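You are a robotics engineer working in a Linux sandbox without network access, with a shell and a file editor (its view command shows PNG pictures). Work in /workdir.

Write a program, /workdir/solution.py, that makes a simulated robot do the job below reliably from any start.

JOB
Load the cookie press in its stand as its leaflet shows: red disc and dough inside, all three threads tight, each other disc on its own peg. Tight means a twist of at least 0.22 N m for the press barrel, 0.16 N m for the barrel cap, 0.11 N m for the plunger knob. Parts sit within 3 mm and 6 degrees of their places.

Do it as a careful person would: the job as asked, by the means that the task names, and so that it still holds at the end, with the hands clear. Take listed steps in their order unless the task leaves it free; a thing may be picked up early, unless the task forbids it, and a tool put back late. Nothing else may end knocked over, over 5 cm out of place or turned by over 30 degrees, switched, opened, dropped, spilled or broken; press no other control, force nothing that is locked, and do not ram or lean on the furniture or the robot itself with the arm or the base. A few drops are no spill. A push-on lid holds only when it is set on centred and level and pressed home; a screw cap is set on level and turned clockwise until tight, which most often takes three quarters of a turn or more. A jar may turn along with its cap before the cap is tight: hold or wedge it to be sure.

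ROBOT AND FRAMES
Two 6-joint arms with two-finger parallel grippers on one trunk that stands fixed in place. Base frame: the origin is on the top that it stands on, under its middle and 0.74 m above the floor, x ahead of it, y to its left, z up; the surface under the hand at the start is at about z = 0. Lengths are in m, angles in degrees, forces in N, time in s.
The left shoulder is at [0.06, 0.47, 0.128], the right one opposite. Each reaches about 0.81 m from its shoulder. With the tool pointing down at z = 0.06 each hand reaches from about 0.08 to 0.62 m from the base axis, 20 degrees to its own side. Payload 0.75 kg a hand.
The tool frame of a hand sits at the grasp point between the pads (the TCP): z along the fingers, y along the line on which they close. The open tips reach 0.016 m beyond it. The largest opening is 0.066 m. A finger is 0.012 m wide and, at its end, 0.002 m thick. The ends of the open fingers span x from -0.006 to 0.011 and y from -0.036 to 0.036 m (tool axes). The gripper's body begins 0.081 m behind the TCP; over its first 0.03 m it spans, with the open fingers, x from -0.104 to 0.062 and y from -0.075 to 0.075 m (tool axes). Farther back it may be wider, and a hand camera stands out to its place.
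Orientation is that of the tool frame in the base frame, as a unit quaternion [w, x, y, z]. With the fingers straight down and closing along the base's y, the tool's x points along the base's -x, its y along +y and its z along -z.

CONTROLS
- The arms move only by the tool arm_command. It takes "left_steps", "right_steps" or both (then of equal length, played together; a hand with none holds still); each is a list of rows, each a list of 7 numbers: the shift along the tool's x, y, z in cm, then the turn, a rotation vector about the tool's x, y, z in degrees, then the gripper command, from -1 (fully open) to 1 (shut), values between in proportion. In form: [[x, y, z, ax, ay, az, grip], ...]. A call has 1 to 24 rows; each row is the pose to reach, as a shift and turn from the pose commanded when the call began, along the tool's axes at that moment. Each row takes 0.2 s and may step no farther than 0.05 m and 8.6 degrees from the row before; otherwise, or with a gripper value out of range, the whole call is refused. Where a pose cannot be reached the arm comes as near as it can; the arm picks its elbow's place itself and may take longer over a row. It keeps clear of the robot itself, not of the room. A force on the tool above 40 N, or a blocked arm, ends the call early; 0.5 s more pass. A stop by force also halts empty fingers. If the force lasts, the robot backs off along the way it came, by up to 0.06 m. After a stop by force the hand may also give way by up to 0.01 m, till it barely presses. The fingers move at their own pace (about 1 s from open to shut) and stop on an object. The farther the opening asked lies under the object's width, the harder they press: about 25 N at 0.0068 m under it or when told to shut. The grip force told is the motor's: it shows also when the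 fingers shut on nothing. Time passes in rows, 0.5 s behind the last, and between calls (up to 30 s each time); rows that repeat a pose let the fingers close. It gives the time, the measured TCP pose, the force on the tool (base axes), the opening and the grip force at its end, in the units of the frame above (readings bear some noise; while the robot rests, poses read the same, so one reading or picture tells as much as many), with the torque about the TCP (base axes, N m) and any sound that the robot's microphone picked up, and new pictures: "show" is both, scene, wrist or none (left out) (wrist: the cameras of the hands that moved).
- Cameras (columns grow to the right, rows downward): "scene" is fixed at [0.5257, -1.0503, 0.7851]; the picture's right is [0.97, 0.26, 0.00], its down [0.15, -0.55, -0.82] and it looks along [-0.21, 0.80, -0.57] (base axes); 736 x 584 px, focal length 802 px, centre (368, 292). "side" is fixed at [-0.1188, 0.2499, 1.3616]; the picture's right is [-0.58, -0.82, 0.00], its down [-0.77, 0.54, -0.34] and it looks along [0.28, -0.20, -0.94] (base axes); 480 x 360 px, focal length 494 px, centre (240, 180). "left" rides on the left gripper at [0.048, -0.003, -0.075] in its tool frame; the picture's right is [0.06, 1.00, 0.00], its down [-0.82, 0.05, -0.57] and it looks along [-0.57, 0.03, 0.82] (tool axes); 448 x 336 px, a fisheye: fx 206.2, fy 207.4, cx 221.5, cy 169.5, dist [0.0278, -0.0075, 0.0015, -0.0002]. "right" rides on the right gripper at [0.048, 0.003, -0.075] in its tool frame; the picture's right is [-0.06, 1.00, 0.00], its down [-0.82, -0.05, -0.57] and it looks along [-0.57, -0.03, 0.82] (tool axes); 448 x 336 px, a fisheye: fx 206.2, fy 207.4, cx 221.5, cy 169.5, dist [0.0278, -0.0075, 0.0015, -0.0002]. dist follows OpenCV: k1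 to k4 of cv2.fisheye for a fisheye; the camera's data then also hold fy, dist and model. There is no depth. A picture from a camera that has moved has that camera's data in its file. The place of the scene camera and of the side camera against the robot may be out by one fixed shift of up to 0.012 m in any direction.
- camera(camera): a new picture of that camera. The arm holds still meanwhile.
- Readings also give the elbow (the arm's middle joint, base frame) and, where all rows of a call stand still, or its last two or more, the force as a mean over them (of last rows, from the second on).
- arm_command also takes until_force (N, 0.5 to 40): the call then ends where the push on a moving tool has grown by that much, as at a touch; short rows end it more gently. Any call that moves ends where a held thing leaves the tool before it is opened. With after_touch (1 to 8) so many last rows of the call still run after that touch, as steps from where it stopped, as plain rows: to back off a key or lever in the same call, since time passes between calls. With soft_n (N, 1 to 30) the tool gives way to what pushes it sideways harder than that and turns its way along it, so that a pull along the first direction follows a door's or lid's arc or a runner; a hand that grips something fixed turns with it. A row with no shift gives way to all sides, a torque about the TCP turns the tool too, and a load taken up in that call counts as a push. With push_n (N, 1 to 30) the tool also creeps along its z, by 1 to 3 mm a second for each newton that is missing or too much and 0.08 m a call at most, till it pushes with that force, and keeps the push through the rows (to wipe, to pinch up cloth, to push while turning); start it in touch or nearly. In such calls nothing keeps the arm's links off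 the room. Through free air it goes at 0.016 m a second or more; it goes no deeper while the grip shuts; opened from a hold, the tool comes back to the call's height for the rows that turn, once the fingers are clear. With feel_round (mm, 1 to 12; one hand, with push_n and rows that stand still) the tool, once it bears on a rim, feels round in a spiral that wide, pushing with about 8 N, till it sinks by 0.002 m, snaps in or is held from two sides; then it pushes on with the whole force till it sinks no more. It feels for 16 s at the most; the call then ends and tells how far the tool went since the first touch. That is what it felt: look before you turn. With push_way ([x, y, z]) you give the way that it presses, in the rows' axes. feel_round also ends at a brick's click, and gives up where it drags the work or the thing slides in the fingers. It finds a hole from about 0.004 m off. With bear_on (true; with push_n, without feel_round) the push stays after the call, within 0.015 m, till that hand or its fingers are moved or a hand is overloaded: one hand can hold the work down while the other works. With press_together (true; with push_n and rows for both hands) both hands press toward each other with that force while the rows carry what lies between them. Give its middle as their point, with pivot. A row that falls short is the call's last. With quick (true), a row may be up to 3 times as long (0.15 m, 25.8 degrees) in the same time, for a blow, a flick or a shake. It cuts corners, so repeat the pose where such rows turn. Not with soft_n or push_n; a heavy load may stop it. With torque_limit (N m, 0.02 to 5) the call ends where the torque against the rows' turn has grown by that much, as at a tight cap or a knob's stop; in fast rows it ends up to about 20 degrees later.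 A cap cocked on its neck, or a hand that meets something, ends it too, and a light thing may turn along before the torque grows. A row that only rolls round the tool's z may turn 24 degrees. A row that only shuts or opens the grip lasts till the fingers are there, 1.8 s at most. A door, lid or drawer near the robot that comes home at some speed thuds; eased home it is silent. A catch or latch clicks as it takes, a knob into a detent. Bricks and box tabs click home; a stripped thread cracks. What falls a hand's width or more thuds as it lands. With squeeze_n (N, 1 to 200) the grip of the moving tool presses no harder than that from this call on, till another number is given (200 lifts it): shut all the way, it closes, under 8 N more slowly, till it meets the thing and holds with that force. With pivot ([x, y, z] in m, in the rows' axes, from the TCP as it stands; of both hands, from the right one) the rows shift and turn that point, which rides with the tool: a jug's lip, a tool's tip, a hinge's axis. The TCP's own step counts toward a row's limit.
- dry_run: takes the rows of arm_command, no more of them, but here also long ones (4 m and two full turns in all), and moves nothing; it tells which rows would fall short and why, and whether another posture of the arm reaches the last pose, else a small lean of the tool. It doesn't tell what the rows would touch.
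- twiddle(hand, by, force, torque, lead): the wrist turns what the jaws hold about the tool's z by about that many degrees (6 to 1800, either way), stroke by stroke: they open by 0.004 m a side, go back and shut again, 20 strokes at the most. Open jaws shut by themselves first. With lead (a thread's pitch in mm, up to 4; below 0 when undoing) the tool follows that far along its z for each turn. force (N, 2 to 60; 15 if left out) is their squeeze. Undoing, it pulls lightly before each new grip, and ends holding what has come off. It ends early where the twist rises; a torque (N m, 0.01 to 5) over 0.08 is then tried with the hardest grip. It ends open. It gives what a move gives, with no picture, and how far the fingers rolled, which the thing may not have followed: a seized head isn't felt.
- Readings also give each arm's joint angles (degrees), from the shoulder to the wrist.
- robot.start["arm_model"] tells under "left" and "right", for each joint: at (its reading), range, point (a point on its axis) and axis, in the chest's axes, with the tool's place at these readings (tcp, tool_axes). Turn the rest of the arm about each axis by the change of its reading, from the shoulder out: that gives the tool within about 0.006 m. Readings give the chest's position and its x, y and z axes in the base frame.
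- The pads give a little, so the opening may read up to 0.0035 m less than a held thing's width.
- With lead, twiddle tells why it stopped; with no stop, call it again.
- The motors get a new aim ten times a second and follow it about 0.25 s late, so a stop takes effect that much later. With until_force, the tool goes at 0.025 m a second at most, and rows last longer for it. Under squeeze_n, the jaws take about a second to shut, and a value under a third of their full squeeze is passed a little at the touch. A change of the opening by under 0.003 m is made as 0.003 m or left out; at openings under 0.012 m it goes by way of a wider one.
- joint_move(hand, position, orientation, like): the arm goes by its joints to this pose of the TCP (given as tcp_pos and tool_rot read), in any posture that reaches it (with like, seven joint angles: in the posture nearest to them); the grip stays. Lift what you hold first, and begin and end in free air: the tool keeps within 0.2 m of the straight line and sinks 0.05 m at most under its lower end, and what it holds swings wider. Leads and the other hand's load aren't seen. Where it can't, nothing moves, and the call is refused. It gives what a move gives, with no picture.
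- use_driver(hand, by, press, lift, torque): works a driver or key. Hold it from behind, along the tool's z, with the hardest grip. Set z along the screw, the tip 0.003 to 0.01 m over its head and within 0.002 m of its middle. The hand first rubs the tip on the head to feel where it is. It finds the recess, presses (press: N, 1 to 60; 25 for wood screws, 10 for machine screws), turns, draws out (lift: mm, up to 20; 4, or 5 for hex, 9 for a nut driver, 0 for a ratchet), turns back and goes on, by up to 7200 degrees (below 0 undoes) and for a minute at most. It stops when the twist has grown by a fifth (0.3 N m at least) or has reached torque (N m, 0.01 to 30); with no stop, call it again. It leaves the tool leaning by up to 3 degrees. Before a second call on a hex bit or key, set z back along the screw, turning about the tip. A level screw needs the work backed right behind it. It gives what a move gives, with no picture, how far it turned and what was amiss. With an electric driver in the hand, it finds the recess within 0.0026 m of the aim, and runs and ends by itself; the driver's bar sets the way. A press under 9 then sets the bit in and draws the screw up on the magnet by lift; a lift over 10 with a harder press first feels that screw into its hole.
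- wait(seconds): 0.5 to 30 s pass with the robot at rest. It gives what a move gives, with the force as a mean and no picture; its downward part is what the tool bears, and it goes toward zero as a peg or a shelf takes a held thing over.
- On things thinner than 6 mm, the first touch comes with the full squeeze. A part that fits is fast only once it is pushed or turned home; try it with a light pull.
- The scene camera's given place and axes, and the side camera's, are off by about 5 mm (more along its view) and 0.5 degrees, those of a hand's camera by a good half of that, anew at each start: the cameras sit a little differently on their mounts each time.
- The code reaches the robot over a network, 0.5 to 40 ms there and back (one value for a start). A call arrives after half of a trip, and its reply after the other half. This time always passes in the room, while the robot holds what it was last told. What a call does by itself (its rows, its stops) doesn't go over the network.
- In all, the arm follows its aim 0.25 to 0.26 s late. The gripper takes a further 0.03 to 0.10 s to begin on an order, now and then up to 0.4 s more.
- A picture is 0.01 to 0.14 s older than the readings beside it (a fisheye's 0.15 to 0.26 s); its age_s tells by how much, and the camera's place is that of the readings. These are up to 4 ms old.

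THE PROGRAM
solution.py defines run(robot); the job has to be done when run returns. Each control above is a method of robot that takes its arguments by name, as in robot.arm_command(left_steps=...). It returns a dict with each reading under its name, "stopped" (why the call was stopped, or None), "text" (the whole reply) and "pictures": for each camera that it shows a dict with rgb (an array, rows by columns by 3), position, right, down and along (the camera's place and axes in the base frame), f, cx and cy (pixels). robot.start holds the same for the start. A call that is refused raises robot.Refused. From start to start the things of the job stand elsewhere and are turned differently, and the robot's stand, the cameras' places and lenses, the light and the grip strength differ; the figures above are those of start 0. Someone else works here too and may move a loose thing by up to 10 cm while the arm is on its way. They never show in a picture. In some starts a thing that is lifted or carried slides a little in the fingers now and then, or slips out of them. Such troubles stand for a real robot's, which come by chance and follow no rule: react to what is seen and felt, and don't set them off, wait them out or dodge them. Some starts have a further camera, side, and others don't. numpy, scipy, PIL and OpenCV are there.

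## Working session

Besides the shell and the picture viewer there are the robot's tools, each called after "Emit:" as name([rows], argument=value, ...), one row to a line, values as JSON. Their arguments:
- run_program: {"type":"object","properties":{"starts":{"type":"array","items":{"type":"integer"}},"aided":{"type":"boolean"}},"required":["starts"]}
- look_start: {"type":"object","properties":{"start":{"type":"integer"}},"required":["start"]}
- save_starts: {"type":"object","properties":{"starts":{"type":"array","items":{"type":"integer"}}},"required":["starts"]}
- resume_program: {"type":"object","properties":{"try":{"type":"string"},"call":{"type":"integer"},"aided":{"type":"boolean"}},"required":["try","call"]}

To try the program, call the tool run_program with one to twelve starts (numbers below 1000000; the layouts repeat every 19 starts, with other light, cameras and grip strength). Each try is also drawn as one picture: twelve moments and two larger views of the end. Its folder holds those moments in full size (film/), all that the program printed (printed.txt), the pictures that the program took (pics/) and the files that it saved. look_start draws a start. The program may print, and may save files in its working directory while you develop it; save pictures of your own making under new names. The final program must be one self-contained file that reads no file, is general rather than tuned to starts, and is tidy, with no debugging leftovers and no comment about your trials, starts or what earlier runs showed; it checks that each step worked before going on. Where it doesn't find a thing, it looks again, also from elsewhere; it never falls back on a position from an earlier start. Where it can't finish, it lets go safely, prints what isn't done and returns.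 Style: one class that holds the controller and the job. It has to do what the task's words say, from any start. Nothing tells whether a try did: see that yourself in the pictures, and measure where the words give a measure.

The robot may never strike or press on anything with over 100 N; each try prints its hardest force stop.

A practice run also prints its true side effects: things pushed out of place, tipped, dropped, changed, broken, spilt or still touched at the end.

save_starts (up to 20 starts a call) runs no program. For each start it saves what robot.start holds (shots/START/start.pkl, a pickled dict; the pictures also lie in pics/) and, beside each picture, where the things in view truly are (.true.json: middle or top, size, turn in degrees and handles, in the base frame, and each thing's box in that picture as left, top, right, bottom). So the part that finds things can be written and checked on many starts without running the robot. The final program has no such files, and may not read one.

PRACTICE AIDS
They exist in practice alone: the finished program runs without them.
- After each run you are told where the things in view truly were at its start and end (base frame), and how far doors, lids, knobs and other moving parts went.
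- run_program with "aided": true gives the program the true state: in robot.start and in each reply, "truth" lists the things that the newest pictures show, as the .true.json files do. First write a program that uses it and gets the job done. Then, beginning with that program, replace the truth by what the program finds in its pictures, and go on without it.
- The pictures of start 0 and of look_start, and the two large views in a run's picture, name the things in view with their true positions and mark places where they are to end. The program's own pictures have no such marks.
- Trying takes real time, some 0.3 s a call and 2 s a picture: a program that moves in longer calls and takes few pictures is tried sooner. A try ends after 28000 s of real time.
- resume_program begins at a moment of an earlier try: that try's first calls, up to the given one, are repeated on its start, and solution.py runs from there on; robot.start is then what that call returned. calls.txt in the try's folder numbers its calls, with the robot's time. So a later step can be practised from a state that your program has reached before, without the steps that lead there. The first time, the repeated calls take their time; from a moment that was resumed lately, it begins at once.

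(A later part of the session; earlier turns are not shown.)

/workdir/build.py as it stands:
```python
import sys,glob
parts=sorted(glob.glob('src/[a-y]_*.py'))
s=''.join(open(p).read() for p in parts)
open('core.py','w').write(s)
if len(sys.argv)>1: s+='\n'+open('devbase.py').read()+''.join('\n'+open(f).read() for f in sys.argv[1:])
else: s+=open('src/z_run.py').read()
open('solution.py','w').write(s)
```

```bash
cd /workdir && cat src/c_motion.py
```

```text
class CookiePressLoader:
    """Drives both arms through the job."""

    def __init__(self, robot):
        self.robot = robot
        self.arms = [self.describe_arm(name, robot.start) for name in ("left", "right")]
        self.reply = None
        self.note(robot.start)
        self.stand = None
        self.leaflet = None
        self.places = {}
        self.placed = []
        self.tight = []
        self.turns = dict.fromkeys(THREADS, 0.0)
        self.lost = set()
        self.trays = []
        self.rails = np.zeros(2)
        self.barrel_end_known = False

    # ------------------------------------------------------------ kinematics
    # Joint angles here are true ones: the readings plus the offsets that calibration finds.

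    @staticmethod
    def describe_arm(name, start):
        model = start["arm_model"][name]
        points = np.array(model["point"])
        upper = points[3] - points[1]
        side = np.sign(points[1][1])
        sign = np.where([1, 0, 0, 1, 0, 1], np.sign(model["axis"][0][2]), 1)
        return SimpleNamespace(
            name=name, side=side, sign=sign, shoulder=points[1] + np.round(start["chest position"], 3),
            upper=length(upper), crank=np.arccos(upper[2] / length(upper)) - model["at"][1] * DEG,
            fore=length(points[5] - points[3]), hand=length(model["tcp"] - points[5]),
            limits=np.sort(np.array(model["range"])[JOINTS] * DEG * sign[:, None], axis=1),
            offsets=np.zeros(6), mount=np.zeros(6), calibrated=False, learnt_lag=np.zeros((2, 6)),
            read=None, aim=None, gap=OPENING, grip=-1.0, held=None, grasp=None, view=None)

    @staticmethod
    def chain(arm, q):
        """The elbow, the wrist and the tool's pose."""
        swing = turn_z(q[0])
        elbow = arm.shoulder + arm.upper * (swing @ turn_y(q[1] + arm.crank))[:, 2]
        fore = swing @ turn_y(q[1] + q[2])
        wrist = elbow + arm.fore * fore[:, 2]
        axes = fore @ turn_z(q[3]) @ turn_y(q[4]) @ turn_z(q[5])
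        return elbow, wrist, pose(wrist + arm.hand * axes[:, 2], axes)

    def forward(self, arm, q):
        return self.chain(arm, q)[2]

    @staticmethod
    def reach(arm, bend=LEAST_BEND):
        return np.sqrt(arm.upper ** 2 + arm.fore ** 2 + 2 * arm.upper * arm.fore * np.cos(bend))

    @staticmethod
    def wrist_joints(arm, wrist):
        """The first three joint angles that put the wrist at a point within reach."""
        way = wrist - arm.shoulder
        bend = np.arccos(np.clip((way @ way - arm.upper ** 2 - arm.fore ** 2) / (2 * arm.upper * arm.fore), -1, 1))
        lean = np.arctan2(length(way[:2]), way[2]) - np.arctan2(arm.fore * np.sin(bend), arm.upper + arm.fore * np.cos(bend))
        return np.array([heading(way), lean - arm.crank, bend + arm.crank])

    def solve(self, arm, tool, near=None, bend=LEAST_BEND):
        """Joint angles for a tool pose, in the posture nearest to `near`; None if there are none."""
        wrist = tool[:3, 3] - arm.hand * tool[:3, 2]
        if length(wrist - arm.shoulder) > self.reach(arm, bend) + 1e-9:
            return None
        first = self.wrist_joints(arm, wrist)
        rest = (turn_z(first[0]) @ turn_y(first[1] + first[2])).T @ tool[:3, :3]
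        roll, pitch, spin = heading(rest[:, 2]), np.arccos(np.clip(rest[2, 2], -1, 1)), np.arctan2(rest[2, 1], -rest[2, 0])
        postures = [np.r_[first, roll, pitch, spin], np.r_[first, wrapped(roll + np.pi), -pitch, wrapped(spin + np.pi)]]
        near = np.zeros(6) if near is None else near
        q = min(postures, key=lambda each: abs(each[3] - near[3]))
        return q if (np.abs(q - arm.offsets - arm.limits.mean(1)) < np.ptp(arm.limits, axis=1) / 2 - 2 * DEG).all() else None

    def lag(self, arm, q):
        """How far weight and friction leave each joint from its aim, after a falling and a rising move."""
        def height(q):
            elbow, wrist, tool = self.chain(arm, q)
            return 0.3 * elbow[2] + 0.2 * wrist[2] + 0.5 * tool[2, 3]

        levers = np.array([height(q) - height(q + 1e-4 * e) for e in np.eye(6)]) / 1e-4
        return BARE_LAG + LOAD_LAG * levers + arm.learnt_lag

    def joints(self, arm):
        return arm.read + arm.offsets

    def tool(self, arm):
        return self.forward(arm, self.joints(arm))

    def other(self, arm):
        return self.arms[arm is self.arms[0]]

    # ------------------------------------------------------------ talking to the robot

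    def note(self, reply):
        """Take in a reply's readings; the tool's position sharpens the rounded joint angles."""
        self.reply = reply
        for arm in self.arms:
            q = np.array(reply[arm.name + "_joint angles"])[JOINTS] * DEG * arm.sign
            at = self.forward(arm, q)[:3, 3]
            slopes = np.stack([(self.forward(arm, q + 1e-5 * e)[:3, 3] - at) / 1e-5 for e in np.eye(6)], axis=1)
            arm.read = q + slopes.T @ np.linalg.solve(slopes @ slopes.T + 0.02 * np.eye(3), reply[arm.name + "_tcp_pos"] - at)
            arm.gap = reply[arm.name + "_finger_gap"]
            if arm.aim is None:
                arm.aim = arm.read - self.lag(arm, arm.read).mean(0)
        for arm in self.arms:
            if arm.held and arm.gap < 0.6 * PARTS[arm.held].width:
                name, arm.held = arm.held, None
                self.lose(name)
                raise Trouble(f"the {name} part slipped from the fingers")
            if arm.held:
                self.places[arm.held] = self.tool(arm) @ arm.grasp

    def lose(self, name):
        """Note that a part has to be looked for, first on the table under its last place."""
        self.lost.add(name)
        self.places[name] = on_table(*self.places[name][:2, 3])

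    def send(self, arm, aims, **options):
        """Play joint aims, in the readings' terms, as rows. Returns why they ended early, or None."""
        fine = [arm.aim]
        for q in aims:
            step = as_nudge(inverse(self.forward(arm, fine[-1])) @ self.forward(arm, q))
            fine.extend(np.linspace(fine[-1], q, 2 + int(max(length(step[:3]) / 0.04, length(step[3:]) / (7.5 * DEG))))[1:])
        for first in range(1, len(fine), 24):
            batch = fine[first:first + 24]
            origin = inverse(self.forward(arm, arm.aim))
            steps = [as_nudge(origin @ self.forward(arm, q)) for q in batch]
            rows = [[*(100 * step[:3]).tolist(), *(step[3:] / DEG).tolist(), arm.grip] for step in steps]
            reply = self.robot.arm_command(**{arm.name + "_steps": rows}, **options)
            ended = reply["stopped"] or ("out of reach" if "out of reach" in reply["text"] else None)
            arm.aim = None if ended else batch[-1]
            self.note(reply)
            if ended:
                return ended
        return None

    def follow(self, arm, path, free=True, **options):
        """Move through true joint angles, aiming each joint ahead by its friction.

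        In free air the friction is learnt from where the joints come to rest.
        """
        aims, aim, at, rising = [], arm.aim, arm.read, np.full(6, -1)
        for q in path:
            q = q - arm.offsets
            moves = np.abs(q - at) > np.array([0.025, 0.025, 0.04, 0.08, 0.06, 0.25]) * DEG
            rising = np.where(moves, q > at, rising)
            aim = np.where(moves, q - self.lag(arm, q)[rising, np.arange(6)], aim)
            at = np.where(moves, q, at)
            aims.append(aim)
        ended = self.send(arm, aims + aims[-1:], **options)
        if free and ended:
            raise Trouble(f"the {arm.name} arm was stopped: {ended}")
        if free:
            joints = np.flatnonzero(rising >= 0)
            arm.learnt_lag[rising[joints], joints] += 0.8 * (arm.read - at)[joints]
            arm.learnt_lag = np.clip(arm.learnt_lag, -1.5 * DEG, 1.5 * DEG)
        return ended

    def straight(self, arm, q, goal, step=0.02):
        """Joint angles along a straight line of the tool from `q` to a pose; None if out of reach."""
        start = self.forward(arm, q)
        way = as_nudge(inverse(start) @ goal)
        count = int(np.ceil(max(length(way[:3]) / step, length(way[3:]) / (5 * DEG), 1)))
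        path = [q]
        for k in range(1, count + 1):
            path.append(self.solve(arm, start @ nudge(way * k / count), path[-1], bend=0.5 * LEAST_BEND))
            if path[-1] is None or np.abs(path[-1] - path[-2]).max() > 25 * DEG:
                return None
        return path[1:]

    def glide(self, arm, goal, step=0.02, free=True):
        path = self.straight(arm, self.joints(arm), goal, step)
        if path is None:
            raise Trouble(f"the {arm.name} arm cannot reach {goal[:3, 3].round(3)}")
        return self.follow(arm, path, free)

    def miss(self, arm, goal, point=(0, 0, 0)):
        """Where a point that rides with the tool is, against where it would be at the goal."""
        return apply(self.tool(arm), point) - apply(goal, point)

    def settle(self, arm, goal, within=0.0007, point=(0, 0, 0), back=0.012 * UP):
        """Bring a point of the tool to rest at its goal; its height counts less.

        Small corrections make the joints stick and jump, so each new try backs off and comes in again.
        """
        for attempt in range(6):
            path = [self.joints(arm)]
            if attempt or (self.miss(arm, goal) @ back < 0.5 * back @ back):
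                path += self.straight(arm, path[0], shifted(goal, back)) or []
                path.append(path[-1])
            approach = self.straight(arm, path[-1], goal, 0.005)
            if approach is None:
                raise Trouble(f"the {arm.name} arm cannot reach {goal[:3, 3].round(3)}")
            self.follow(arm, path[1:] + approach)
            if length(self.miss(arm, goal, point) * (1, 1, 0.3)) < within * (1 + 0.15 * attempt):
                break

    def press(self, arm, depth):
        """Aim lower by `depth`, whatever the tool is touching."""
        q = self.joints(arm)
        lower = self.solve(arm, shifted(self.tool(arm), -depth * UP), q, bend=0)
        self.send(arm, [arm.aim + (0 if lower is None else lower - q)] * 2)

    def sink(self, arm, goal, step=0.005):
        """Go down to a pose, and press on a little if the tool stays high. Returns how high it stays."""
        if self.miss(arm, goal)[2] > 0.004:
            self.glide(arm, goal, step, free=False)
        for _ in range(3):
            if 0.001 < self.miss(arm, goal)[2] < 0.008:
                self.press(arm, min(self.miss(arm, goal)[2], 0.002))
        return self.miss(arm, goal)[2]

    def swing(self, arm, q, splits=2):
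        """Go to joint angles by the joints; this also tells exactly where the arm is aimed."""
        if q is None:
            raise Trouble(f"the {arm.name} arm's goal is out of its reach")
        arm.learnt_lag[:] = 0
        aim = q - arm.offsets - self.lag(arm, q)[(q > self.joints(arm)).astype(int), np.arange(6)]
        tool = self.forward(arm, aim)
        try:
            reply = self.robot.joint_move(
                hand=arm.name, position=tool[:3, 3].tolist(),
                orientation=np.roll(Rotation.from_matrix(tool[:3, :3]).as_quat(), 1).tolist(),
                like=np.insert(aim * arm.sign / DEG, 2, 0).tolist())
        except self.robot.Refused:
            if splits:
                for stop in ((self.joints(arm) + q) / 2, q):
                    self.swing(arm, stop, splits - 1)
            else:
                self.follow(arm, [q])
            return
        arm.aim = None
        self.note(reply)
        if reply["stopped"] or np.abs(self.joints(arm) - q).max() > 20 * DEG:
            raise Trouble(f"the {arm.name} arm did not arrive: {reply['stopped']}")
        arm.aim = aim

    def set_fingers(self, arm, gap, squeeze=200):
        arm.grip = float(np.clip(1 - 2 * gap / OPENING, -1, 1))
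        return self.send(arm, [arm.aim] * 4, squeeze_n=squeeze)

    # ------------------------------------------------------------ keeping clear

    def spheres(self, arm, q, gap=None):
        """Spheres that cover the arm, the hand and what it holds."""
        elbow, wrist, tool = self.chain(arm, q)
        finger = FINGER_SPHERES + (0, (arm.gap if gap is None else gap) / 2, 0, 0)
        local = [BODY_SPHERES, np.stack([finger, finger * (1, -1, 1, 1)], axis=1).reshape(-1, 4)]
        if arm.held:
            part = PARTS[arm.held]
            heights = np.linspace(0.008, part.height - 0.008, 1 + int(part.height / 0.025))
            rim = circle(part.radius - 0.008, 0, None, count=8).points
            points = apply(arm.grasp, (rim + heights[:, None, None] * UP).reshape(-1, 3))
            local.append(np.c_[points, np.full(len(points), 0.009)])
        local = np.vstack(local)
        corner = arm.shoulder + arm.upper * (turn_z(q[0]) @ turn_y(q[1]))[:, 2]
        return np.vstack([np.r_[corner, 0.02], np.c_[np.linspace(elbow, wrist, 8)[:-1], np.full(7, 0.04)],
                          np.c_[apply(tool, local[:, :3]), local[:, 3]]])

    def clearance(self, arm, path, ignore=(), gap=None, landing=False):
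        """For each posture of a path, the least distance of the arm from the room and the robot.

        When `landing`, the fingertips and what they hold may come down to the table or the stand.
        """
        own = np.array([self.spheres(arm, q, gap) for q in path])
        excused = 0.02 * landing * (own[..., 3] < 0.01)
        points, other = own[..., :3], self.other(arm)

        def from_box(frame, half, top):
            local = apply(inverse(frame), points)
            return length(np.maximum(np.abs(local) - (*half, top), 0))

        def from_post(centre, radius, top):
            return np.hypot(np.maximum(length(points[..., :2] - centre[:2]) - radius, 0), np.maximum(points[..., 2] - top, 0))

        rooms = [points[..., 2] + excused, ROOM[0] - points[..., 0], ROOM[1] - points[..., 1]]
        for each in self.arms:
            rooms += [from_post(each.shoulder, 0.105, 0.015), from_post(each.shoulder, 0.07, 0.15)]
        balls = MAST_SPHERES if "arm" in ignore else np.vstack([MAST_SPHERES, self.spheres(other, self.joints(other))])
        rooms.append((length(points[:, :, None] - balls[:, :3]) - balls[:, 3]).min(-1))
        ahead, aside, up = np.moveaxis(apply(inverse(on_table(0.42, 0) if self.leaflet is None else self.leaflet), points), -1, 0)
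        before = (up * LEAFLET_DEPTH - ahead * LEAFLET_HEIGHT) / np.hypot(LEAFLET_DEPTH, LEAFLET_HEIGHT)
        beside = 0 if self.leaflet is None else np.maximum(np.abs(aside) - LEAFLET_HALF_WIDTH, 0)
        rooms.append(np.hypot(np.maximum(np.maximum(before, up - LEAFLET_HEIGHT), 0), beside))
        rooms.append(np.maximum(points[..., 1] - TABLE[0, 1] + 0.04, points[..., 2] - 0.16))
        if not self.places:
            rooms.append(points[..., 2] - 0.09)
        if self.stand is not None and "stand" not in ignore:
            rooms.append(from_box(self.stand, STAND_HALF, STAND_TOP) + excused)
            rooms += [from_post(apply(self.stand, (*peg, 0)), BOSS_RADIUS, PEG_TOP)
                      for name, peg in PEGS.items() if name not in ignore]
        for name, frame in self.places.items():
            if name not in ignore and name != arm.held:
                part = PARTS[name]
                local = apply(inverse(frame), points)
                beyond = np.abs(local[..., 2] - part.height / 2) - part.height / 2
                rooms.append(np.hypot(np.maximum(length(local[..., :2]) - part.radius, 0), np.maximum(beyond, 0)))
        return (np.min(rooms, axis=0) - own[..., 3]).min(1)

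    def raised(self, arm, q, rise, tuck=0.0):
        """A posture with the wrist higher by `rise`, and drawn in by `tuck` (below 0: out) or as far as that needs."""
        way = self.chain(arm, q)[1] - arm.shoulder + rise * UP
        out = min(length(way[:2]) - tuck, np.sqrt(max(self.reach(arm) ** 2 - way[2] ** 2, 0)))
        first = self.wrist_joints(arm, arm.shoulder + turn_z(q[0]) @ (max(out, 0.15), 0, way[2]))
        pitch = q[4] + (q[1] + q[2] - first[1] - first[2]) * np.cos(q[3])
        return np.r_[first, q[3], np.clip(pitch, *(arm.limits[4] + (6 * DEG, -6 * DEG))), q[5]]

    def travel(self, arm, goal, margin=0.025):
        """Go to a posture: up, across and down, as low as keeps clear of everything.

        Loose parts may have been moved, so a long way leads over the tallest of them.
        """
        if goal is None:
            raise Trouble(f"the {arm.name} arm's goal is out of its reach")
        start = self.joints(arm)
        first, last = (self.forward(arm, q)[:3, 3] for q in (start, goal))
        heights = first[2], last[2]
        tops = [frame[2, 3] + PARTS[name].height * frame[2, 2] + 0.03 * np.sin(tilt(frame)) + 0.015
                for name, frame in self.places.items() if name != arm.held and not self.on_stand(frame)]
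        floor = max(tops, default=0) if length((last - first)[:2]) > 0.05 else 0
        ends = np.minimum(self.clearance(arm, [start, goal]) - 0.004, margin)
        best, route = -np.inf, None
        for tuck, level in [(t, z) for t in (0, 0.08, -0.05) for z in (0.0, 0.09, 0.13, 0.17, 0.21, 0.25, 0.3, 0.35)]:
            up, down = ([self.raised(arm, q, max(level - z, 0) * share, tuck * share ** (2 if tuck > 0 else 1))
                         for share in np.linspace(0, 1, 2 + int((max(level - z, 0) + 2 * abs(tuck)) / 0.025))]
                        for q, z in zip((start, goal), heights))
            across = np.linspace(up[-1], down[-1], 3 + int(length(up[-1] - down[-1]) / (4 * DEG)))
            travelled = np.array([self.forward(arm, q)[:3, 3] for q in across])
            wanted = np.minimum(np.minimum(ends[0] + 0.3 * length(travelled - first), ends[1] + 0.3 * length(travelled - last)), margin)
            lowest = min((self.spheres(arm, q) @ (0, 0, 1, -1)).min() for q in across)
            spare = min((self.clearance(arm, across) - wanted).min(), self.clearance(arm, up).min() - ends[0],
                        self.clearance(arm, down).min() - ends[1], 0.1 * (lowest - floor))
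            if spare > best:
                best, route = spare, (up, down)
            if spare >= 0:
                break
        if best < -0.6 * margin:
            raise Trouble(f"the {arm.name} arm has no clear way")
        up, down = route
        if np.abs(up[-1] - start).max() > DEG:
            self.follow(arm, up[1:])
        parts = 1 + int(abs(down[-1][0] - up[-1][0]) / (60 * DEG))
        for q in np.linspace(up[-1], down[-1], parts + 1)[1:]:
            self.swing(arm, q)
        if np.abs(down[-1] - goal).max() > DEG:
            self.follow(arm, down[-2::-1])

    def park(self, arm):
        """Draw an arm back to its own side of the table."""
        q = self.solve(arm, pose(arm.shoulder + (0.22, -0.06 * arm.side, 0.14), pointing(-15 * DEG * arm.side)))
        if np.abs(q - self.joints(arm)).max() > 5 * DEG:
            self.travel(arm, q)
```

```bash
cd /workdir && cat lib2.py && cat devbase.py x2.py e16.py e18.py && ls runs/084_start110/pics | sed -n 60,100p | tr '\n' ' '
```

```text
import gzip,pickle,sys,glob,numpy as np,cv2
from core import *
np.set_printoptions(suppress=True, linewidth=200, precision=2)
def rundir(n): return glob.glob(f'runs/{int(n):03d}_*')[0]
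def loadrun(n):
    d=pickle.load(gzip.open(rundir(n)+'/dev.pkl.gz'))
    V=[]
    for v in d['views']:
        v=SimpleNamespace(**v); v.rgb=v.rgb.astype(np.float32); v.free=v.free.astype(np.float32); V.append(v)
    d['views']=V; return d
def sheet(ims,cols,out='v/a.png'):
    h=max(i.shape[0] for i in ims);w=max(i.shape[1] for i in ims); W=np.zeros((h*((len(ims)+cols-1)//cols),w*cols,3),np.uint8)
    for k,im in enumerate(ims): W[k//cols*h:k//cols*h+im.shape[0],k%cols*w:k%cols*w+im.shape[1]]=np.clip(im,0,255)
    cv2.imwrite(out,W[:,:,::-1])
def crop(v,P,half=60,scale=4,draw=None,label=None,gain=1):
    """zoomed crop round point P, upright; draw: list of (points,colour)"""
    c=project(v,np.array(P,float)); M=np.array([[-scale,0,scale*(c[0]+half)],[0,-scale,scale*(c[1]+half)]],float)
    im=cv2.warpAffine(np.clip(v.rgb*gain,0,255).astype(np.uint8),M,(int(2*half*scale),)*2,flags=cv2.INTER_CUBIC)
    for pts,col in draw or []:
        if len(pts):
            for p in project(v,np.array(pts))@M[:,:2].T+M[:,2]: cv2.circle(im,(int(p[0]*16),int(p[1]*16)),14,col,-1,cv2.LINE_AA,4)
    if label: cv2.putText(im,str(label),(3,14),0,.5,(255,255,0),1,cv2.LINE_AA)
    return im
def load(run,start):
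    d=pickle.load(gzip.open(f'runs/{int(run):03d}_start{start}/dev.pkl.gz')); V=[]
    for v in d['views']:
        v=SimpleNamespace(**v); v.rgb=v.rgb.astype(np.float32); v.free=v.free.astype(np.float32); V.append(v)
    d['views']=V; return d
NAMES=dict(stand='press stand',ring='nose ring',barrel='press barrel',dough='chilled dough log',plunger='press plunger',cap='barrel cap',knob='plunger knob',leaflet='press leaflet',red='red disc',blue='blue disc',green='green disc',yellow='yellow disc',saucer='white saucer',drainer='ribbed drainer')
import pickle, time, traceback, copy, sys
np.set_printoptions(suppress=True, linewidth=200, precision=2)
class Spy:
    """logs calls"""
    def __init__(s, robot):
        s._r=robot; s.start=robot.start; s.Refused=robot.Refused; s.n=0; s.log=[]; s.truth={}
        for t in robot.start.get('truth') or []: s.truth[t['name']]=t
    def __getattr__(s, name):
        f=getattr(s._r,name)
        def g(**k):
            try: o=f(**k)
            except s.Refused as e:
                print('REFUSED',name,e,{a:np.round(b,3).tolist() for a,b in k.items() if a in('position','like')}); raise
            s.n+=1
            for t in o.get('truth') or []: s.truth[t['name']]=t
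            s.log.append((s.n,name,k,{a:b for a,b in o.items() if a not in('pictures','truth')}))
            extra=[l for l in o['text'].split('\n') if not l.startswith(('t:','left_','right_','chest','taken')) and 'joints allow' not in l]
            if extra and name!='dry_run': print(f'   [{s.n} {name} t={o.get("t")}]',' | '.join(extra)[:400])
            return o
        return g
class Dev(CookiePressLoader):
    def __init__(s, robot):
        s.views=[]
        super().__init__(Spy(robot))
    def look(s, arm, *a, **k):
        v=super().look(arm,*a,**k); v.n=s.robot.n; v.held=arm.held; v.grasp=arm.grasp; v.gap=arm.gap
        d=dict(vars(v)); d['arm']=arm.name; d['rgb']=np.clip(v.rgb,0,255).astype(np.uint8); d['free']=v.free.astype(np.uint8); d['truth']=dict(s.robot.truth); d['stand']=s.stand; d['places']=dict(s.places); d['t']=s.reply['t']
        s.views.append(d)
        return v
    def dump(s):
        import gzip
        with gzip.open('dev.pkl.gz','wb',compresslevel=1) as f: pickle.dump(dict(views=s.views,log=s.robot.log,start={k:v for k,v in s.robot.start.items() if k!='pictures'},arms=s.arms),f)
    def checkpoint(s,tag):
        d={k:v for k,v in vars(s).items() if k not in('robot','views')}
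        for a in s.arms: a.view=None
        pickle.dump((d,s.robot.n,s.robot.truth),open(f'ck_{tag}.pkl','wb')); print(f'== checkpoint {tag} call {s.robot.n} t={s.reply["t"]}')
    @classmethod
    def restore(cls,robot,path):
        s=cls.__new__(cls); d,n,truth=pickle.load(open(path,'rb')); vars(s).update(d); s.robot=Spy(robot); s.robot.n=n; s.robot.truth=truth; s.views=[]
        return s
    NAMES=dict(stand='press stand',ring='nose ring',barrel='press barrel',dough='chilled dough log',plunger='press plunger',cap='barrel cap',knob='plunger knob',leaflet='press leaflet',red='red disc',blue='blue disc',green='green disc',yellow='yellow disc',saucer='white saucer',drainer='ribbed drainer')
    def true(s,name): return s.robot.truth.get(s.NAMES[name])
    def true_frame(s,name):
        t=s.true(name)
        if t is None: return None
        R=turn_z(t['yaw']*DEG)@turn_y(t['tilt']*DEG) if t['tilt']>45 else turn_z(t['yaw']*DEG)
        return pose(np.array(t['centre'])-R[:,2]*PARTS[name].height/2,R)
    def cheat(s):
        for n in PARTS:
            f=s.true_frame(n)
            if f is not None: s.places[n]=f
        t=s.true('leaflet')
        if t: s.leaflet=on_table(t['centre'][0],t['centre'][1],(t['yaw']+90)*DEG)@on_table(-0.0965,0)
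    def tell(s,*names,cam='scene'):
        s.robot.camera(camera=cam)
        for n in names:
            t=s.true(n); print('   truth',n,{k:v for k,v in t.items() if k not in('name','box','size')})
    def say(s,arm,tag=''):
        r=s.reply; T=s.tool(arm)
        print(f'{tag} [{s.robot.n}] t={r["t"]} tcp {(T[:3,3]*1000).round(1)} z-axis {(T[:2,2]/DEG).round(1)} F {r[arm.name+"_wrist_force"]} M {r[arm.name+"_wrist_torque"]} gap {arm.gap*1000:.1f} gf {r[arm.name+"_gripper_force"]} stop {r["stopped"]}')

_fit=fit; FITLOG=[]
def fit(views,shape,frame,doubt,*a,**k):
    r=_fit(views,shape,frame,doubt,*a,**k); FITLOG.append(r); return r
def lastfits(n=2): return ' '.join(f'{r.share:.2f}/{r.visible:.0f}' for r in FITLOG[-n:])
class Job(Dev):
    def rel(s,name):
        t,st=s.true(name),s.true('stand')
        if not t or not st: return None
        F=on_table(*st['centre'][:2],st['yaw']*DEG); p=apply(inverse(F),t['centre'])[:2]-PEGS.get(name,(WELL_X,0))
        return f"{name} {(p*1000).round(1)} z{t['foot_top_z'][0]*1000:.0f} t{t['tilt']} y{t['yaw']:.0f}"
    def report(s,*names):
        s.robot.camera(camera='scene'); print('  TRUTH',' | '.join(str(s.rel(n)) for n in names or s.placed))
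    def err(s,name,F):
        t,st=s.true(name),s.true('stand')
        if not t or F is None: return None
        return ((middle(name,F)-t['centre'])*1000).round(1)
    def sight(s,view,name,doubt):
        r=super().sight(view,name,doubt); s.views[-1]['tag']=name; s.views[-1]['seen']=r
        print(f'   [{s.robot.n}] sight',name,lastfits(),'err',s.err(name,r),'tilt',None if r is None else round(tilt(r)/DEG,1)); return r
    def sight_held(s,arm):
        g=arm.grasp; r=super().sight_held(arm); n=arm.held; s.views[-1]['tag']='held'; s.views[-1]['seen']=s.places[n]; t=s.true(n)
        print(f'   [{s.robot.n}] held',n,lastfits(),'change',((apply(arm.grasp,PARTS[n].grip*UP)-apply(g,PARTS[n].grip*UP))*1000).round(1),round(length(arm.grasp[:3,2]-g[:3,2])/DEG,1),'err',s.err(n,s.places[n]),'foot',round(s.places[n][2,3]*1000,1),'tilt',round(tilt(s.places[n])/DEG,1),t and t['tilt'],'F',s.reply[arm.name+'_wrist_force']); return r
    def track_stand(s,view):
        r=super().track_stand(view); st=s.true('stand')
        print(f'   [{s.robot.n}] stand',r,lastfits(2),'err',((s.stand[:3,3]-[*st['centre'][:2],0])*1000).round(1),round(wrapped(heading(s.stand[:,0])-st['yaw']*DEG)/DEG,1)); return r
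    def choose_grasp(s,name,frame,homeward=True):
        p=super().choose_grasp(name,frame,homeward)
        if sys._getframe(1).f_code.co_name=='take': print(' plan',name,round(p.cost,2),*(() if np.isinf(p.cost) else (p.arm.name,'lean',round(np.arctan2(-p.grasp[0,2],-p.grasp[2,2])/DEG))))
        return p
    def choose_screwing(s,name):
        p=super().choose_screwing(name); print(' plan screw',name,round(p.cost,2),p.arm.name,'lean',round(180-tilt(s.forward(p.arm,p.q))/DEG),'stroke',round(p.stroke/DEG),'holder',(p.hold.q/DEG).round(),'lean',round(180-tilt(p.hold.tool)/DEG)); return p
    def stroke(s,arm,holder,name,tool,angle,winding):
        t=s.turns[name]; r=super().stroke(arm,holder,name,tool,angle,winding); x=s.robot.log[-3][3]; print(f'   [{s.robot.n}] stroke',round((s.turns[name]-t)*360),r,'wind',winding,'Fz',x[arm.name+'_wrist_force'][2],'Mz',x[arm.name+'_wrist_torque'][2],'gf',x[arm.name+'_gripper_force'],x[holder.name+'_gripper_force'],end=''); s.report(name,THREADS[name].base); return r
    def wind_up(s,arm,name,*p):
        k=len(s.robot.log); r=super().wind_up(arm,name,*p); L=[x[3] for x in s.robot.log[k:]]
        print('   wind',name,r,'M',[round(100*x[arm.name+'_wrist_torque'][2]) for x in L],'H',[round(-100*x[s.other(arm).name+'_wrist_torque'][2]) for x in L[-5:]],'F',[round(x[arm.name+'_wrist_force'][2]) for x in L[::3]]); return r
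    def survey(s,*a):
        r=super().survey(*a); print(' survey missing',r,' '.join(f'{n}:{length(s.err(n,F)):.0f}' for n,F in s.places.items() if s.true(n))); return r
    def put(c,n):
        super().put(n); c.report(); c.checkpoint(n)
    def screw(c,n):
        super().screw(n); c.report(); c.checkpoint(n+'_tight')
    def sight_rod(s,arm):
        b=s.places['plunger'][:3,3].copy(); r=super().sight_rod(arm); print(f'   [{s.robot.n}] rod',lastfits(1),((r-b)*1e3).round(1),'err',s.err('plunger',s.places['plunger'])); return r
    def stand_has_moved(s,arm):
        r=super().stand_has_moved(arm); print(f'   [{s.robot.n}] moved?',r,lastfits(1),((best_supported(FITLOG[-2:]).pose-s.stand)[:3,3]*1e3).round(1)); return r
    def barrel_has_caught(s,arm):
        r=super().barrel_has_caught(arm); print(f'   [{s.robot.n}] caught?',r,lastfits(3),[float(round((f.pose[2,3]-s.stand[2,3])*1e3,1)) for f in FITLOG[-3:]],s.rel('barrel')); return r
    def shows_seated(s,v,name):
        F=s.places[name]; r=super().shows_seated(v,name); x=''; s.views[-1]['tag']=name; s.views[-1]['seen']=s.places[name]
        if name in('red','dough'): x=s.rel(name)
        else: x=' '.join(f"{f.share:.2f}/{f.visible:.0f}{((f.pose-F)[:3,3]*1e3).round(1)}t{tilt(f.pose)/DEG:.1f}" for f in (max(FITLOG[-4-6*(name=='barrel'):][:2],key=lambda e:e.support),max(FITLOG[-2-6*(name=='barrel'):],key=lambda e:e.support)))
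        print(f'   [{s.robot.n}] seated?',name,r,x); return r
    def search_stand(s,arm):
        print(f'   [{s.robot.n}] search_stand'); super().search_stand(arm); print('   found',lastfits(2))
    def load_press(c):
        if not c.arms[1].calibrated: c.attempt(c.calibrate); c.checkpoint('cal')
        if not c.places: c.attempt(c.survey); c.checkpoint('survey')
        for _ in range(20):
            if c.steps_left(): c.attempt(c.advance)
def drive(c):
    t0=time.time(); out=sys.stdout; sys.stdout=open('log.txt','w',buffering=1)
    try: c.work(); c.report()
    except Exception: traceback.print_exc(file=sys.stdout,chain=False); c.checkpoint('fail')
    sys.stdout.close(); sys.stdout=out; c.dump(); L=open('log.txt').read().split('\n')
    print('\n'.join([l[:150] for l in L if l.startswith(('Trying','Giving','Not done','The cookie','Trace'))][:12]+[l[:400] for l in L[-2:-1]]))
    print('real',round(time.time()-t0),'calls',c.robot.n,'t',c.reply['t'])
class Job(Job):
    def tellfoot(s,name,x):
        s.robot.camera(camera='scene'); t,g=s.true(name),s.true('ring')
        if t and g: print('   FOOT',name,x,'true',t['foot_top_z'],'tilt',t['tilt'],'rel',((np.array(t['centre'])-g['centre'])*1e3).round(1),'ring',g['foot_top_z'][0],g['tilt'])
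    def enter(s,arm,*a):
        r=super().enter(arm,*a); s.tellfoot(arm.held,round(r*1e3,1)); return r
    def sight_ring(s,arm):
        r=super().sight_ring(arm); print('   OFFSET',((s.places['red']-s.places['ring'])[:2,3]*1e3).round(1),'foot',round(s.foot('red')*1e3,1),'grasp',(arm.grasp[:3,3]*1e3).round(1),'F',s.reply[arm.name+'_wrist_force']); return r
    def reach_in(s,h,tool,back):
        super().reach_in(h,tool,back); print('   HOLDER miss',(s.miss(h,tool)*1e3).round(1))
def run(robot):
    drive(Job(robot))
class Job(Job):
    def advance(s):
        try: super().advance()
        except (Trouble,s.robot.Refused): raise
        except Exception: traceback.print_exc(file=sys.stdout,chain=False); raise
    def review(s):
        super().review(); print('   REVIEW',s.placed)
class Job(Job):
    def load_press(c):
        if c.cock:
            c.placed.remove('barrel'); arm=c.take('barrel'); c.sight_held(arm)
            yaw=heading(c.tool(arm)[:3,1])-np.pi/2
            side=turn_z(yaw)@(0,0.005,0)
            c.settle(arm,shifted(c.carrying(arm,c.home('barrel',0.045),yaw),side),0.001,point=arm.grasp[:3,3])
            c.sink(arm,shifted(c.carrying(arm,c.home('barrel',0.037),yaw),side),0.002)
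            c.release(arm); c.placed.append('barrel'); c.places['barrel']=c.home('barrel',0.031); c.report()
        with suppress(Trouble): c.review()
        while c.steps_left()[0][1]!='plunger': c.attempt(c.advance)
def run(robot):
    s=68 if abs(robot.start['t']-614.7)<5 else 66
    c=Job.restore(robot,f'/workdir/runs/076_start{s}/ck_dough.pkl')
    c.barrel_end_known=True; c.cock=s==68
    drive(c)
096_left.png 099_left.json 099_left.png 1000_right.json 1000_right.png 1003_right.json 1003_right.png 1006_right.json 1006_right.png 1009_right.json 1009_right.png 1012_right.json 1012_right.png 1016_right.json 1016_right.png 1020_left.json 1020_left.png 1023_left.json 1023_left.png 1026_left.json 1026_left.png 1029_left.json 1029_left.png 102_left.json 102_left.png 1032_left.json 1032_left.png 1035_left.json 1035_left.png 1038_left.json 1038_left.png 1043_right.json 1043_right.png 1046_right.json 1046_right.png 1050_right.json 1050_right.png 1053_right.json 1053_right.png 1056_right.json 1056_right.png 
```

```bash
cd /workdir && mkdir -p v && python3 - <<'E'
import cv2,glob,numpy as np
fs=sorted(glob.glob('runs/084_start110/pics/*.png'),key=lambda f:int(f.split('/')[-1].split('_')[0]))
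fs=[f for f in fs if 122<=int(f.split('/')[-1].split('_')[0])<=150]
print(fs)
ims=[cv2.imread(f)[::-1,::-1].copy() for f in fs][:6]
for im,f in zip(ims,fs): cv2.putText(im,f.split('/')[-1],(3,14),0,.5,(0,255,255),1)
W=np.vstack([np.hstack(ims[:3]),np.hstack(ims[3:6])]); cv2.imwrite('v/a.png',W)
E
grep -h -B0 -A0 -i "slip" runs/0[5-8]*_start*/printed.txt | sort | uniq -c; for d in runs/084_start11[2359]; do echo $d; cat $d/printed.txt; done
```

```text
['runs/084_start110/pics/122_right.png', 'runs/084_start110/pics/125_right.png', 'runs/084_start110/pics/129_right.png', 'runs/084_start110/pics/132_right.png', 'runs/084_start110/pics/135_right.png', 'runs/084_start110/pics/144_right.png', 'runs/084_start110/pics/148_right.png']
     10 --
      1 Giving up: the barrel part slipped from the fingers.
      2 Trying again: the barrel part slipped from the fingers.
      2 Trying again: the green part slipped from the fingers.
      2 Trying again: the plunger part slipped from the fingers.
      4 Trying again: the ring part slipped from the fingers.
runs/084_start112
Trying again: the ring part slipped from the fingers.
The cookie press is loaded.
runs/084_start113
Trying again: the barrel part slipped from the fingers.
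Trying again: the barrel part could not be picked up.
Trying again: the barrel part could not be picked up.
Trying again: the barrel's thread did not catch, so its other end goes down.
The cookie press is loaded.
runs/084_start115
Trying again: the barrel's thread did not catch, so its other end goes down.
Trying again: the left hand does not hold the plunger part.
Trying again: the left hand does not hold the plunger part.
Trying again: the left hand does not hold the plunger part.
Trying again: the green part slipped from the fingers.
The cookie press is loaded.
runs/084_start119
Trying again: the green part slipped from the fingers.
The cookie press is loaded.
```

View /workdir/v/a.png

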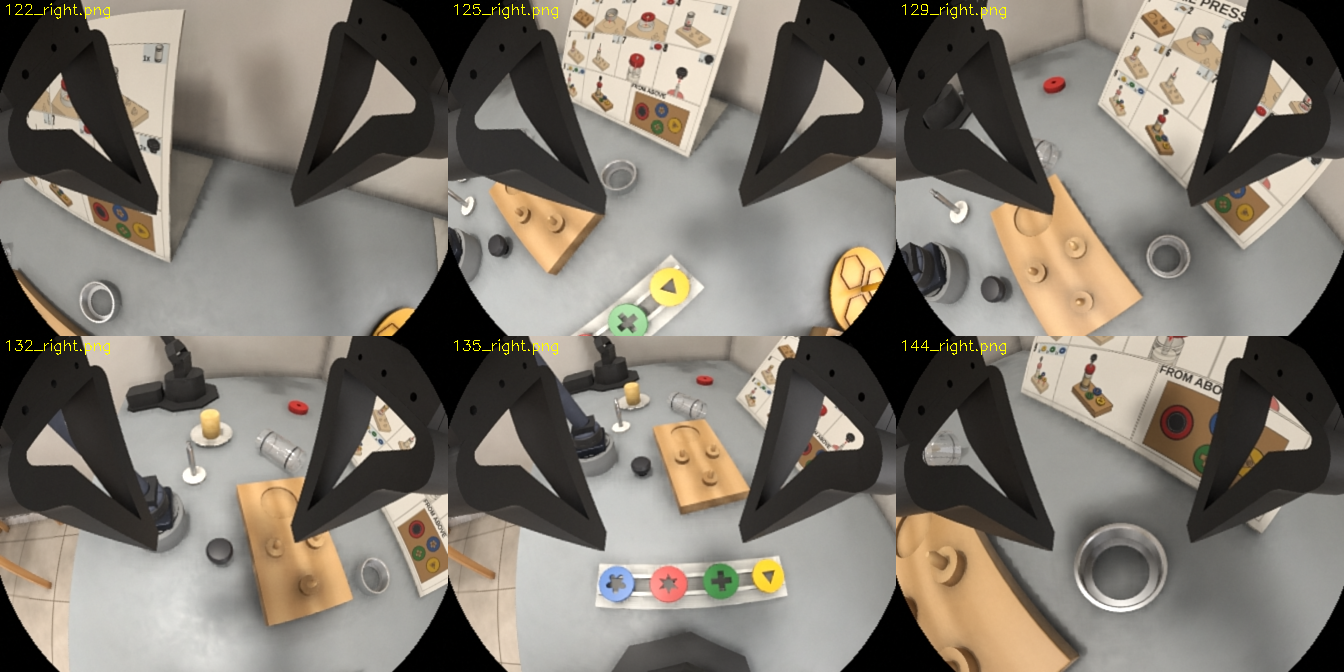

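```bash
cd /workdir && cat > t80.py <<'E'
import cv2,glob,numpy as np,sys
run,start,a,b=sys.argv[1],sys.argv[2],int(sys.argv[3]),int(sys.argv[4]); step=int(sys.argv[5]) if len(sys.argv)>5 else 1
num=lambda f:int(f.split('/')[-1].split('_')[0])
fs=[f for f in sorted(glob.glob(f'runs/{int(run):03d}_start{start}/pics/*.png'),key=num) if a<=num(f)<=b and 'scene' not in f and 'side' not in f][::step][:12]
print([f.split('/')[-1] for f in fs])
ims=[cv2.imread(f)[::-1,::-1].copy() for f in fs]
for im,f in zip(ims,fs): cv2.putText(im,f.split('/')[-1],(3,14),0,.5,(0,255,255),1)
while len(ims)%3: ims.append(ims[0]*0)
cv2.imwrite('v/a.png',np.vstack([np.hstack(ims[k:k+3]) for k in range(0,len(ims),3)]))
E
python3 t80.py 84 110 146 185; cat runs/084_start110/pics/148_right.json; sed -n 118,146p runs/084_start110/calls.txt | tr '\n' ';'
```

```text
['148_right.png', '158_right.png', '164_right.png', '168_right.png', '172_left.png', '175_left.png', '179_left.png', '182_left.png', '185_left.png']
{"position": [0.2995, -0.1924, 0.1183], "right": [-0.6246, 0.7795, 0.048], "down": [0.6571, 0.4914, 0.5717], "along": [0.4221, 0.3886, -0.819], "f": 206.2, "cx": 221.5, "cy": 169.5, "fy": 207.4, "dist": [0.0278, -0.0075, 0.0015, -0.0002], "model": "fisheye", "age_s": 0.235}118 129.5 s arm_command;119 131.3 s joint_move;120 132.6 s arm_command;121 134.4 s arm_command;122 136.1 s arm_command;123 137.1 s wait;124 137.1 s camera;125 139.3 s arm_command;126 141.1 s arm_command;127 142.1 s wait;128 142.1 s camera;129 143.9 s arm_command;130 145.6 s arm_command;131 147.4 s arm_command;132 148.9 s arm_command;133 150.4 s arm_command;134 152.4 s arm_command;135 153.4 s wait;136 153.4 s camera;137 155.4 s arm_command;138 156.8 s arm_command;139 158.9 s arm_command;140 160.3 s joint_move;141 161.4 s wait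;142 161.4 s camera;143 162.8 s joint_move;144 163.8 s wait;145 163.8 s camera;146 165.4 s joint_move;
```

View /workdir/v/a.png

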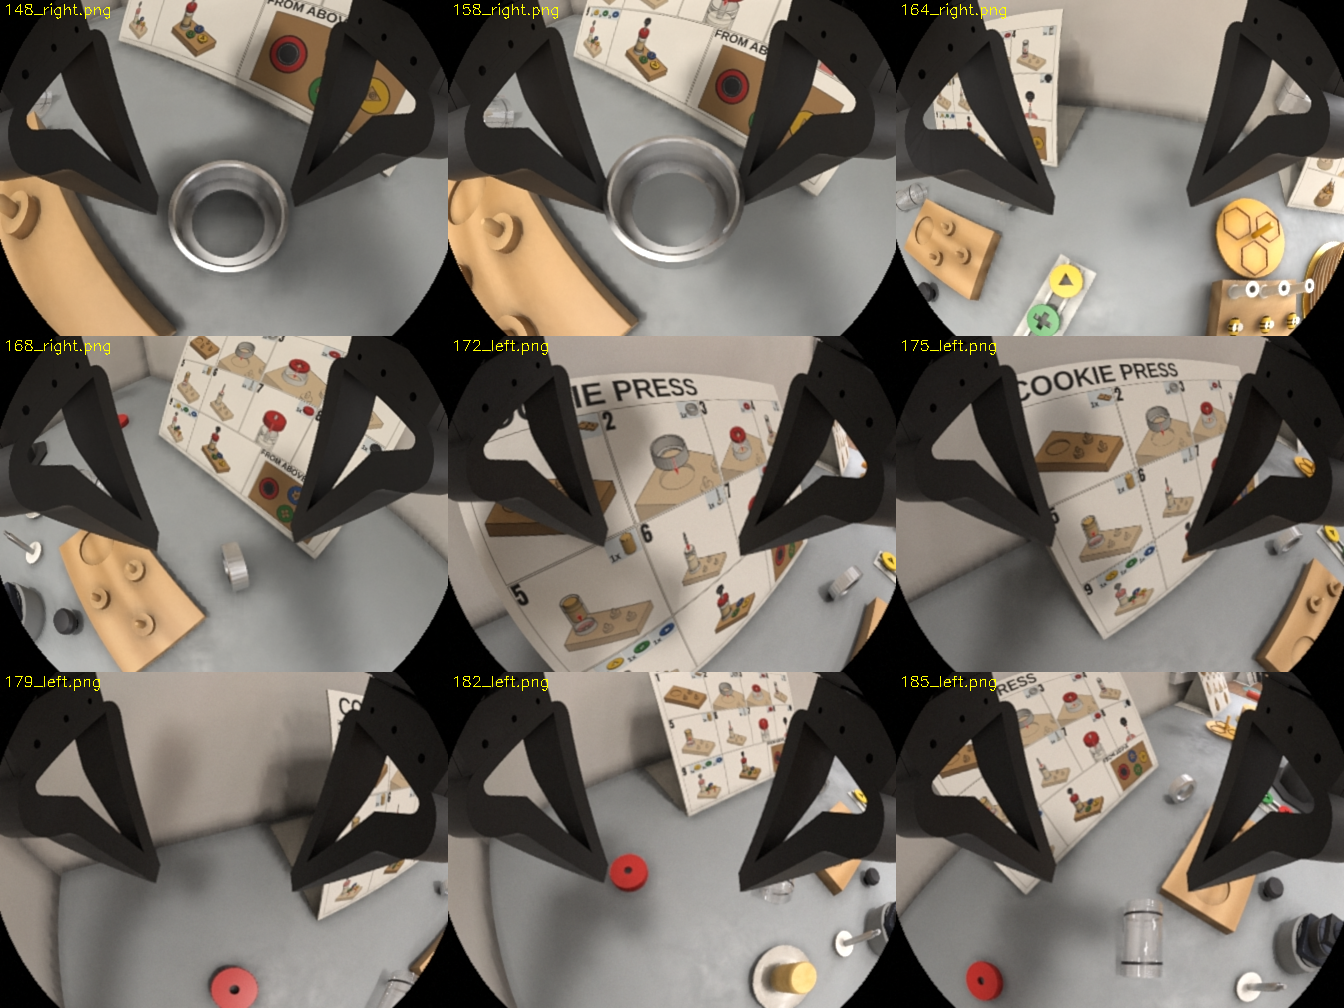

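```bash
cd /workdir && python3 build.py x2.py e16.py && python3 -c "import solution"
```

```text
(no output)
```

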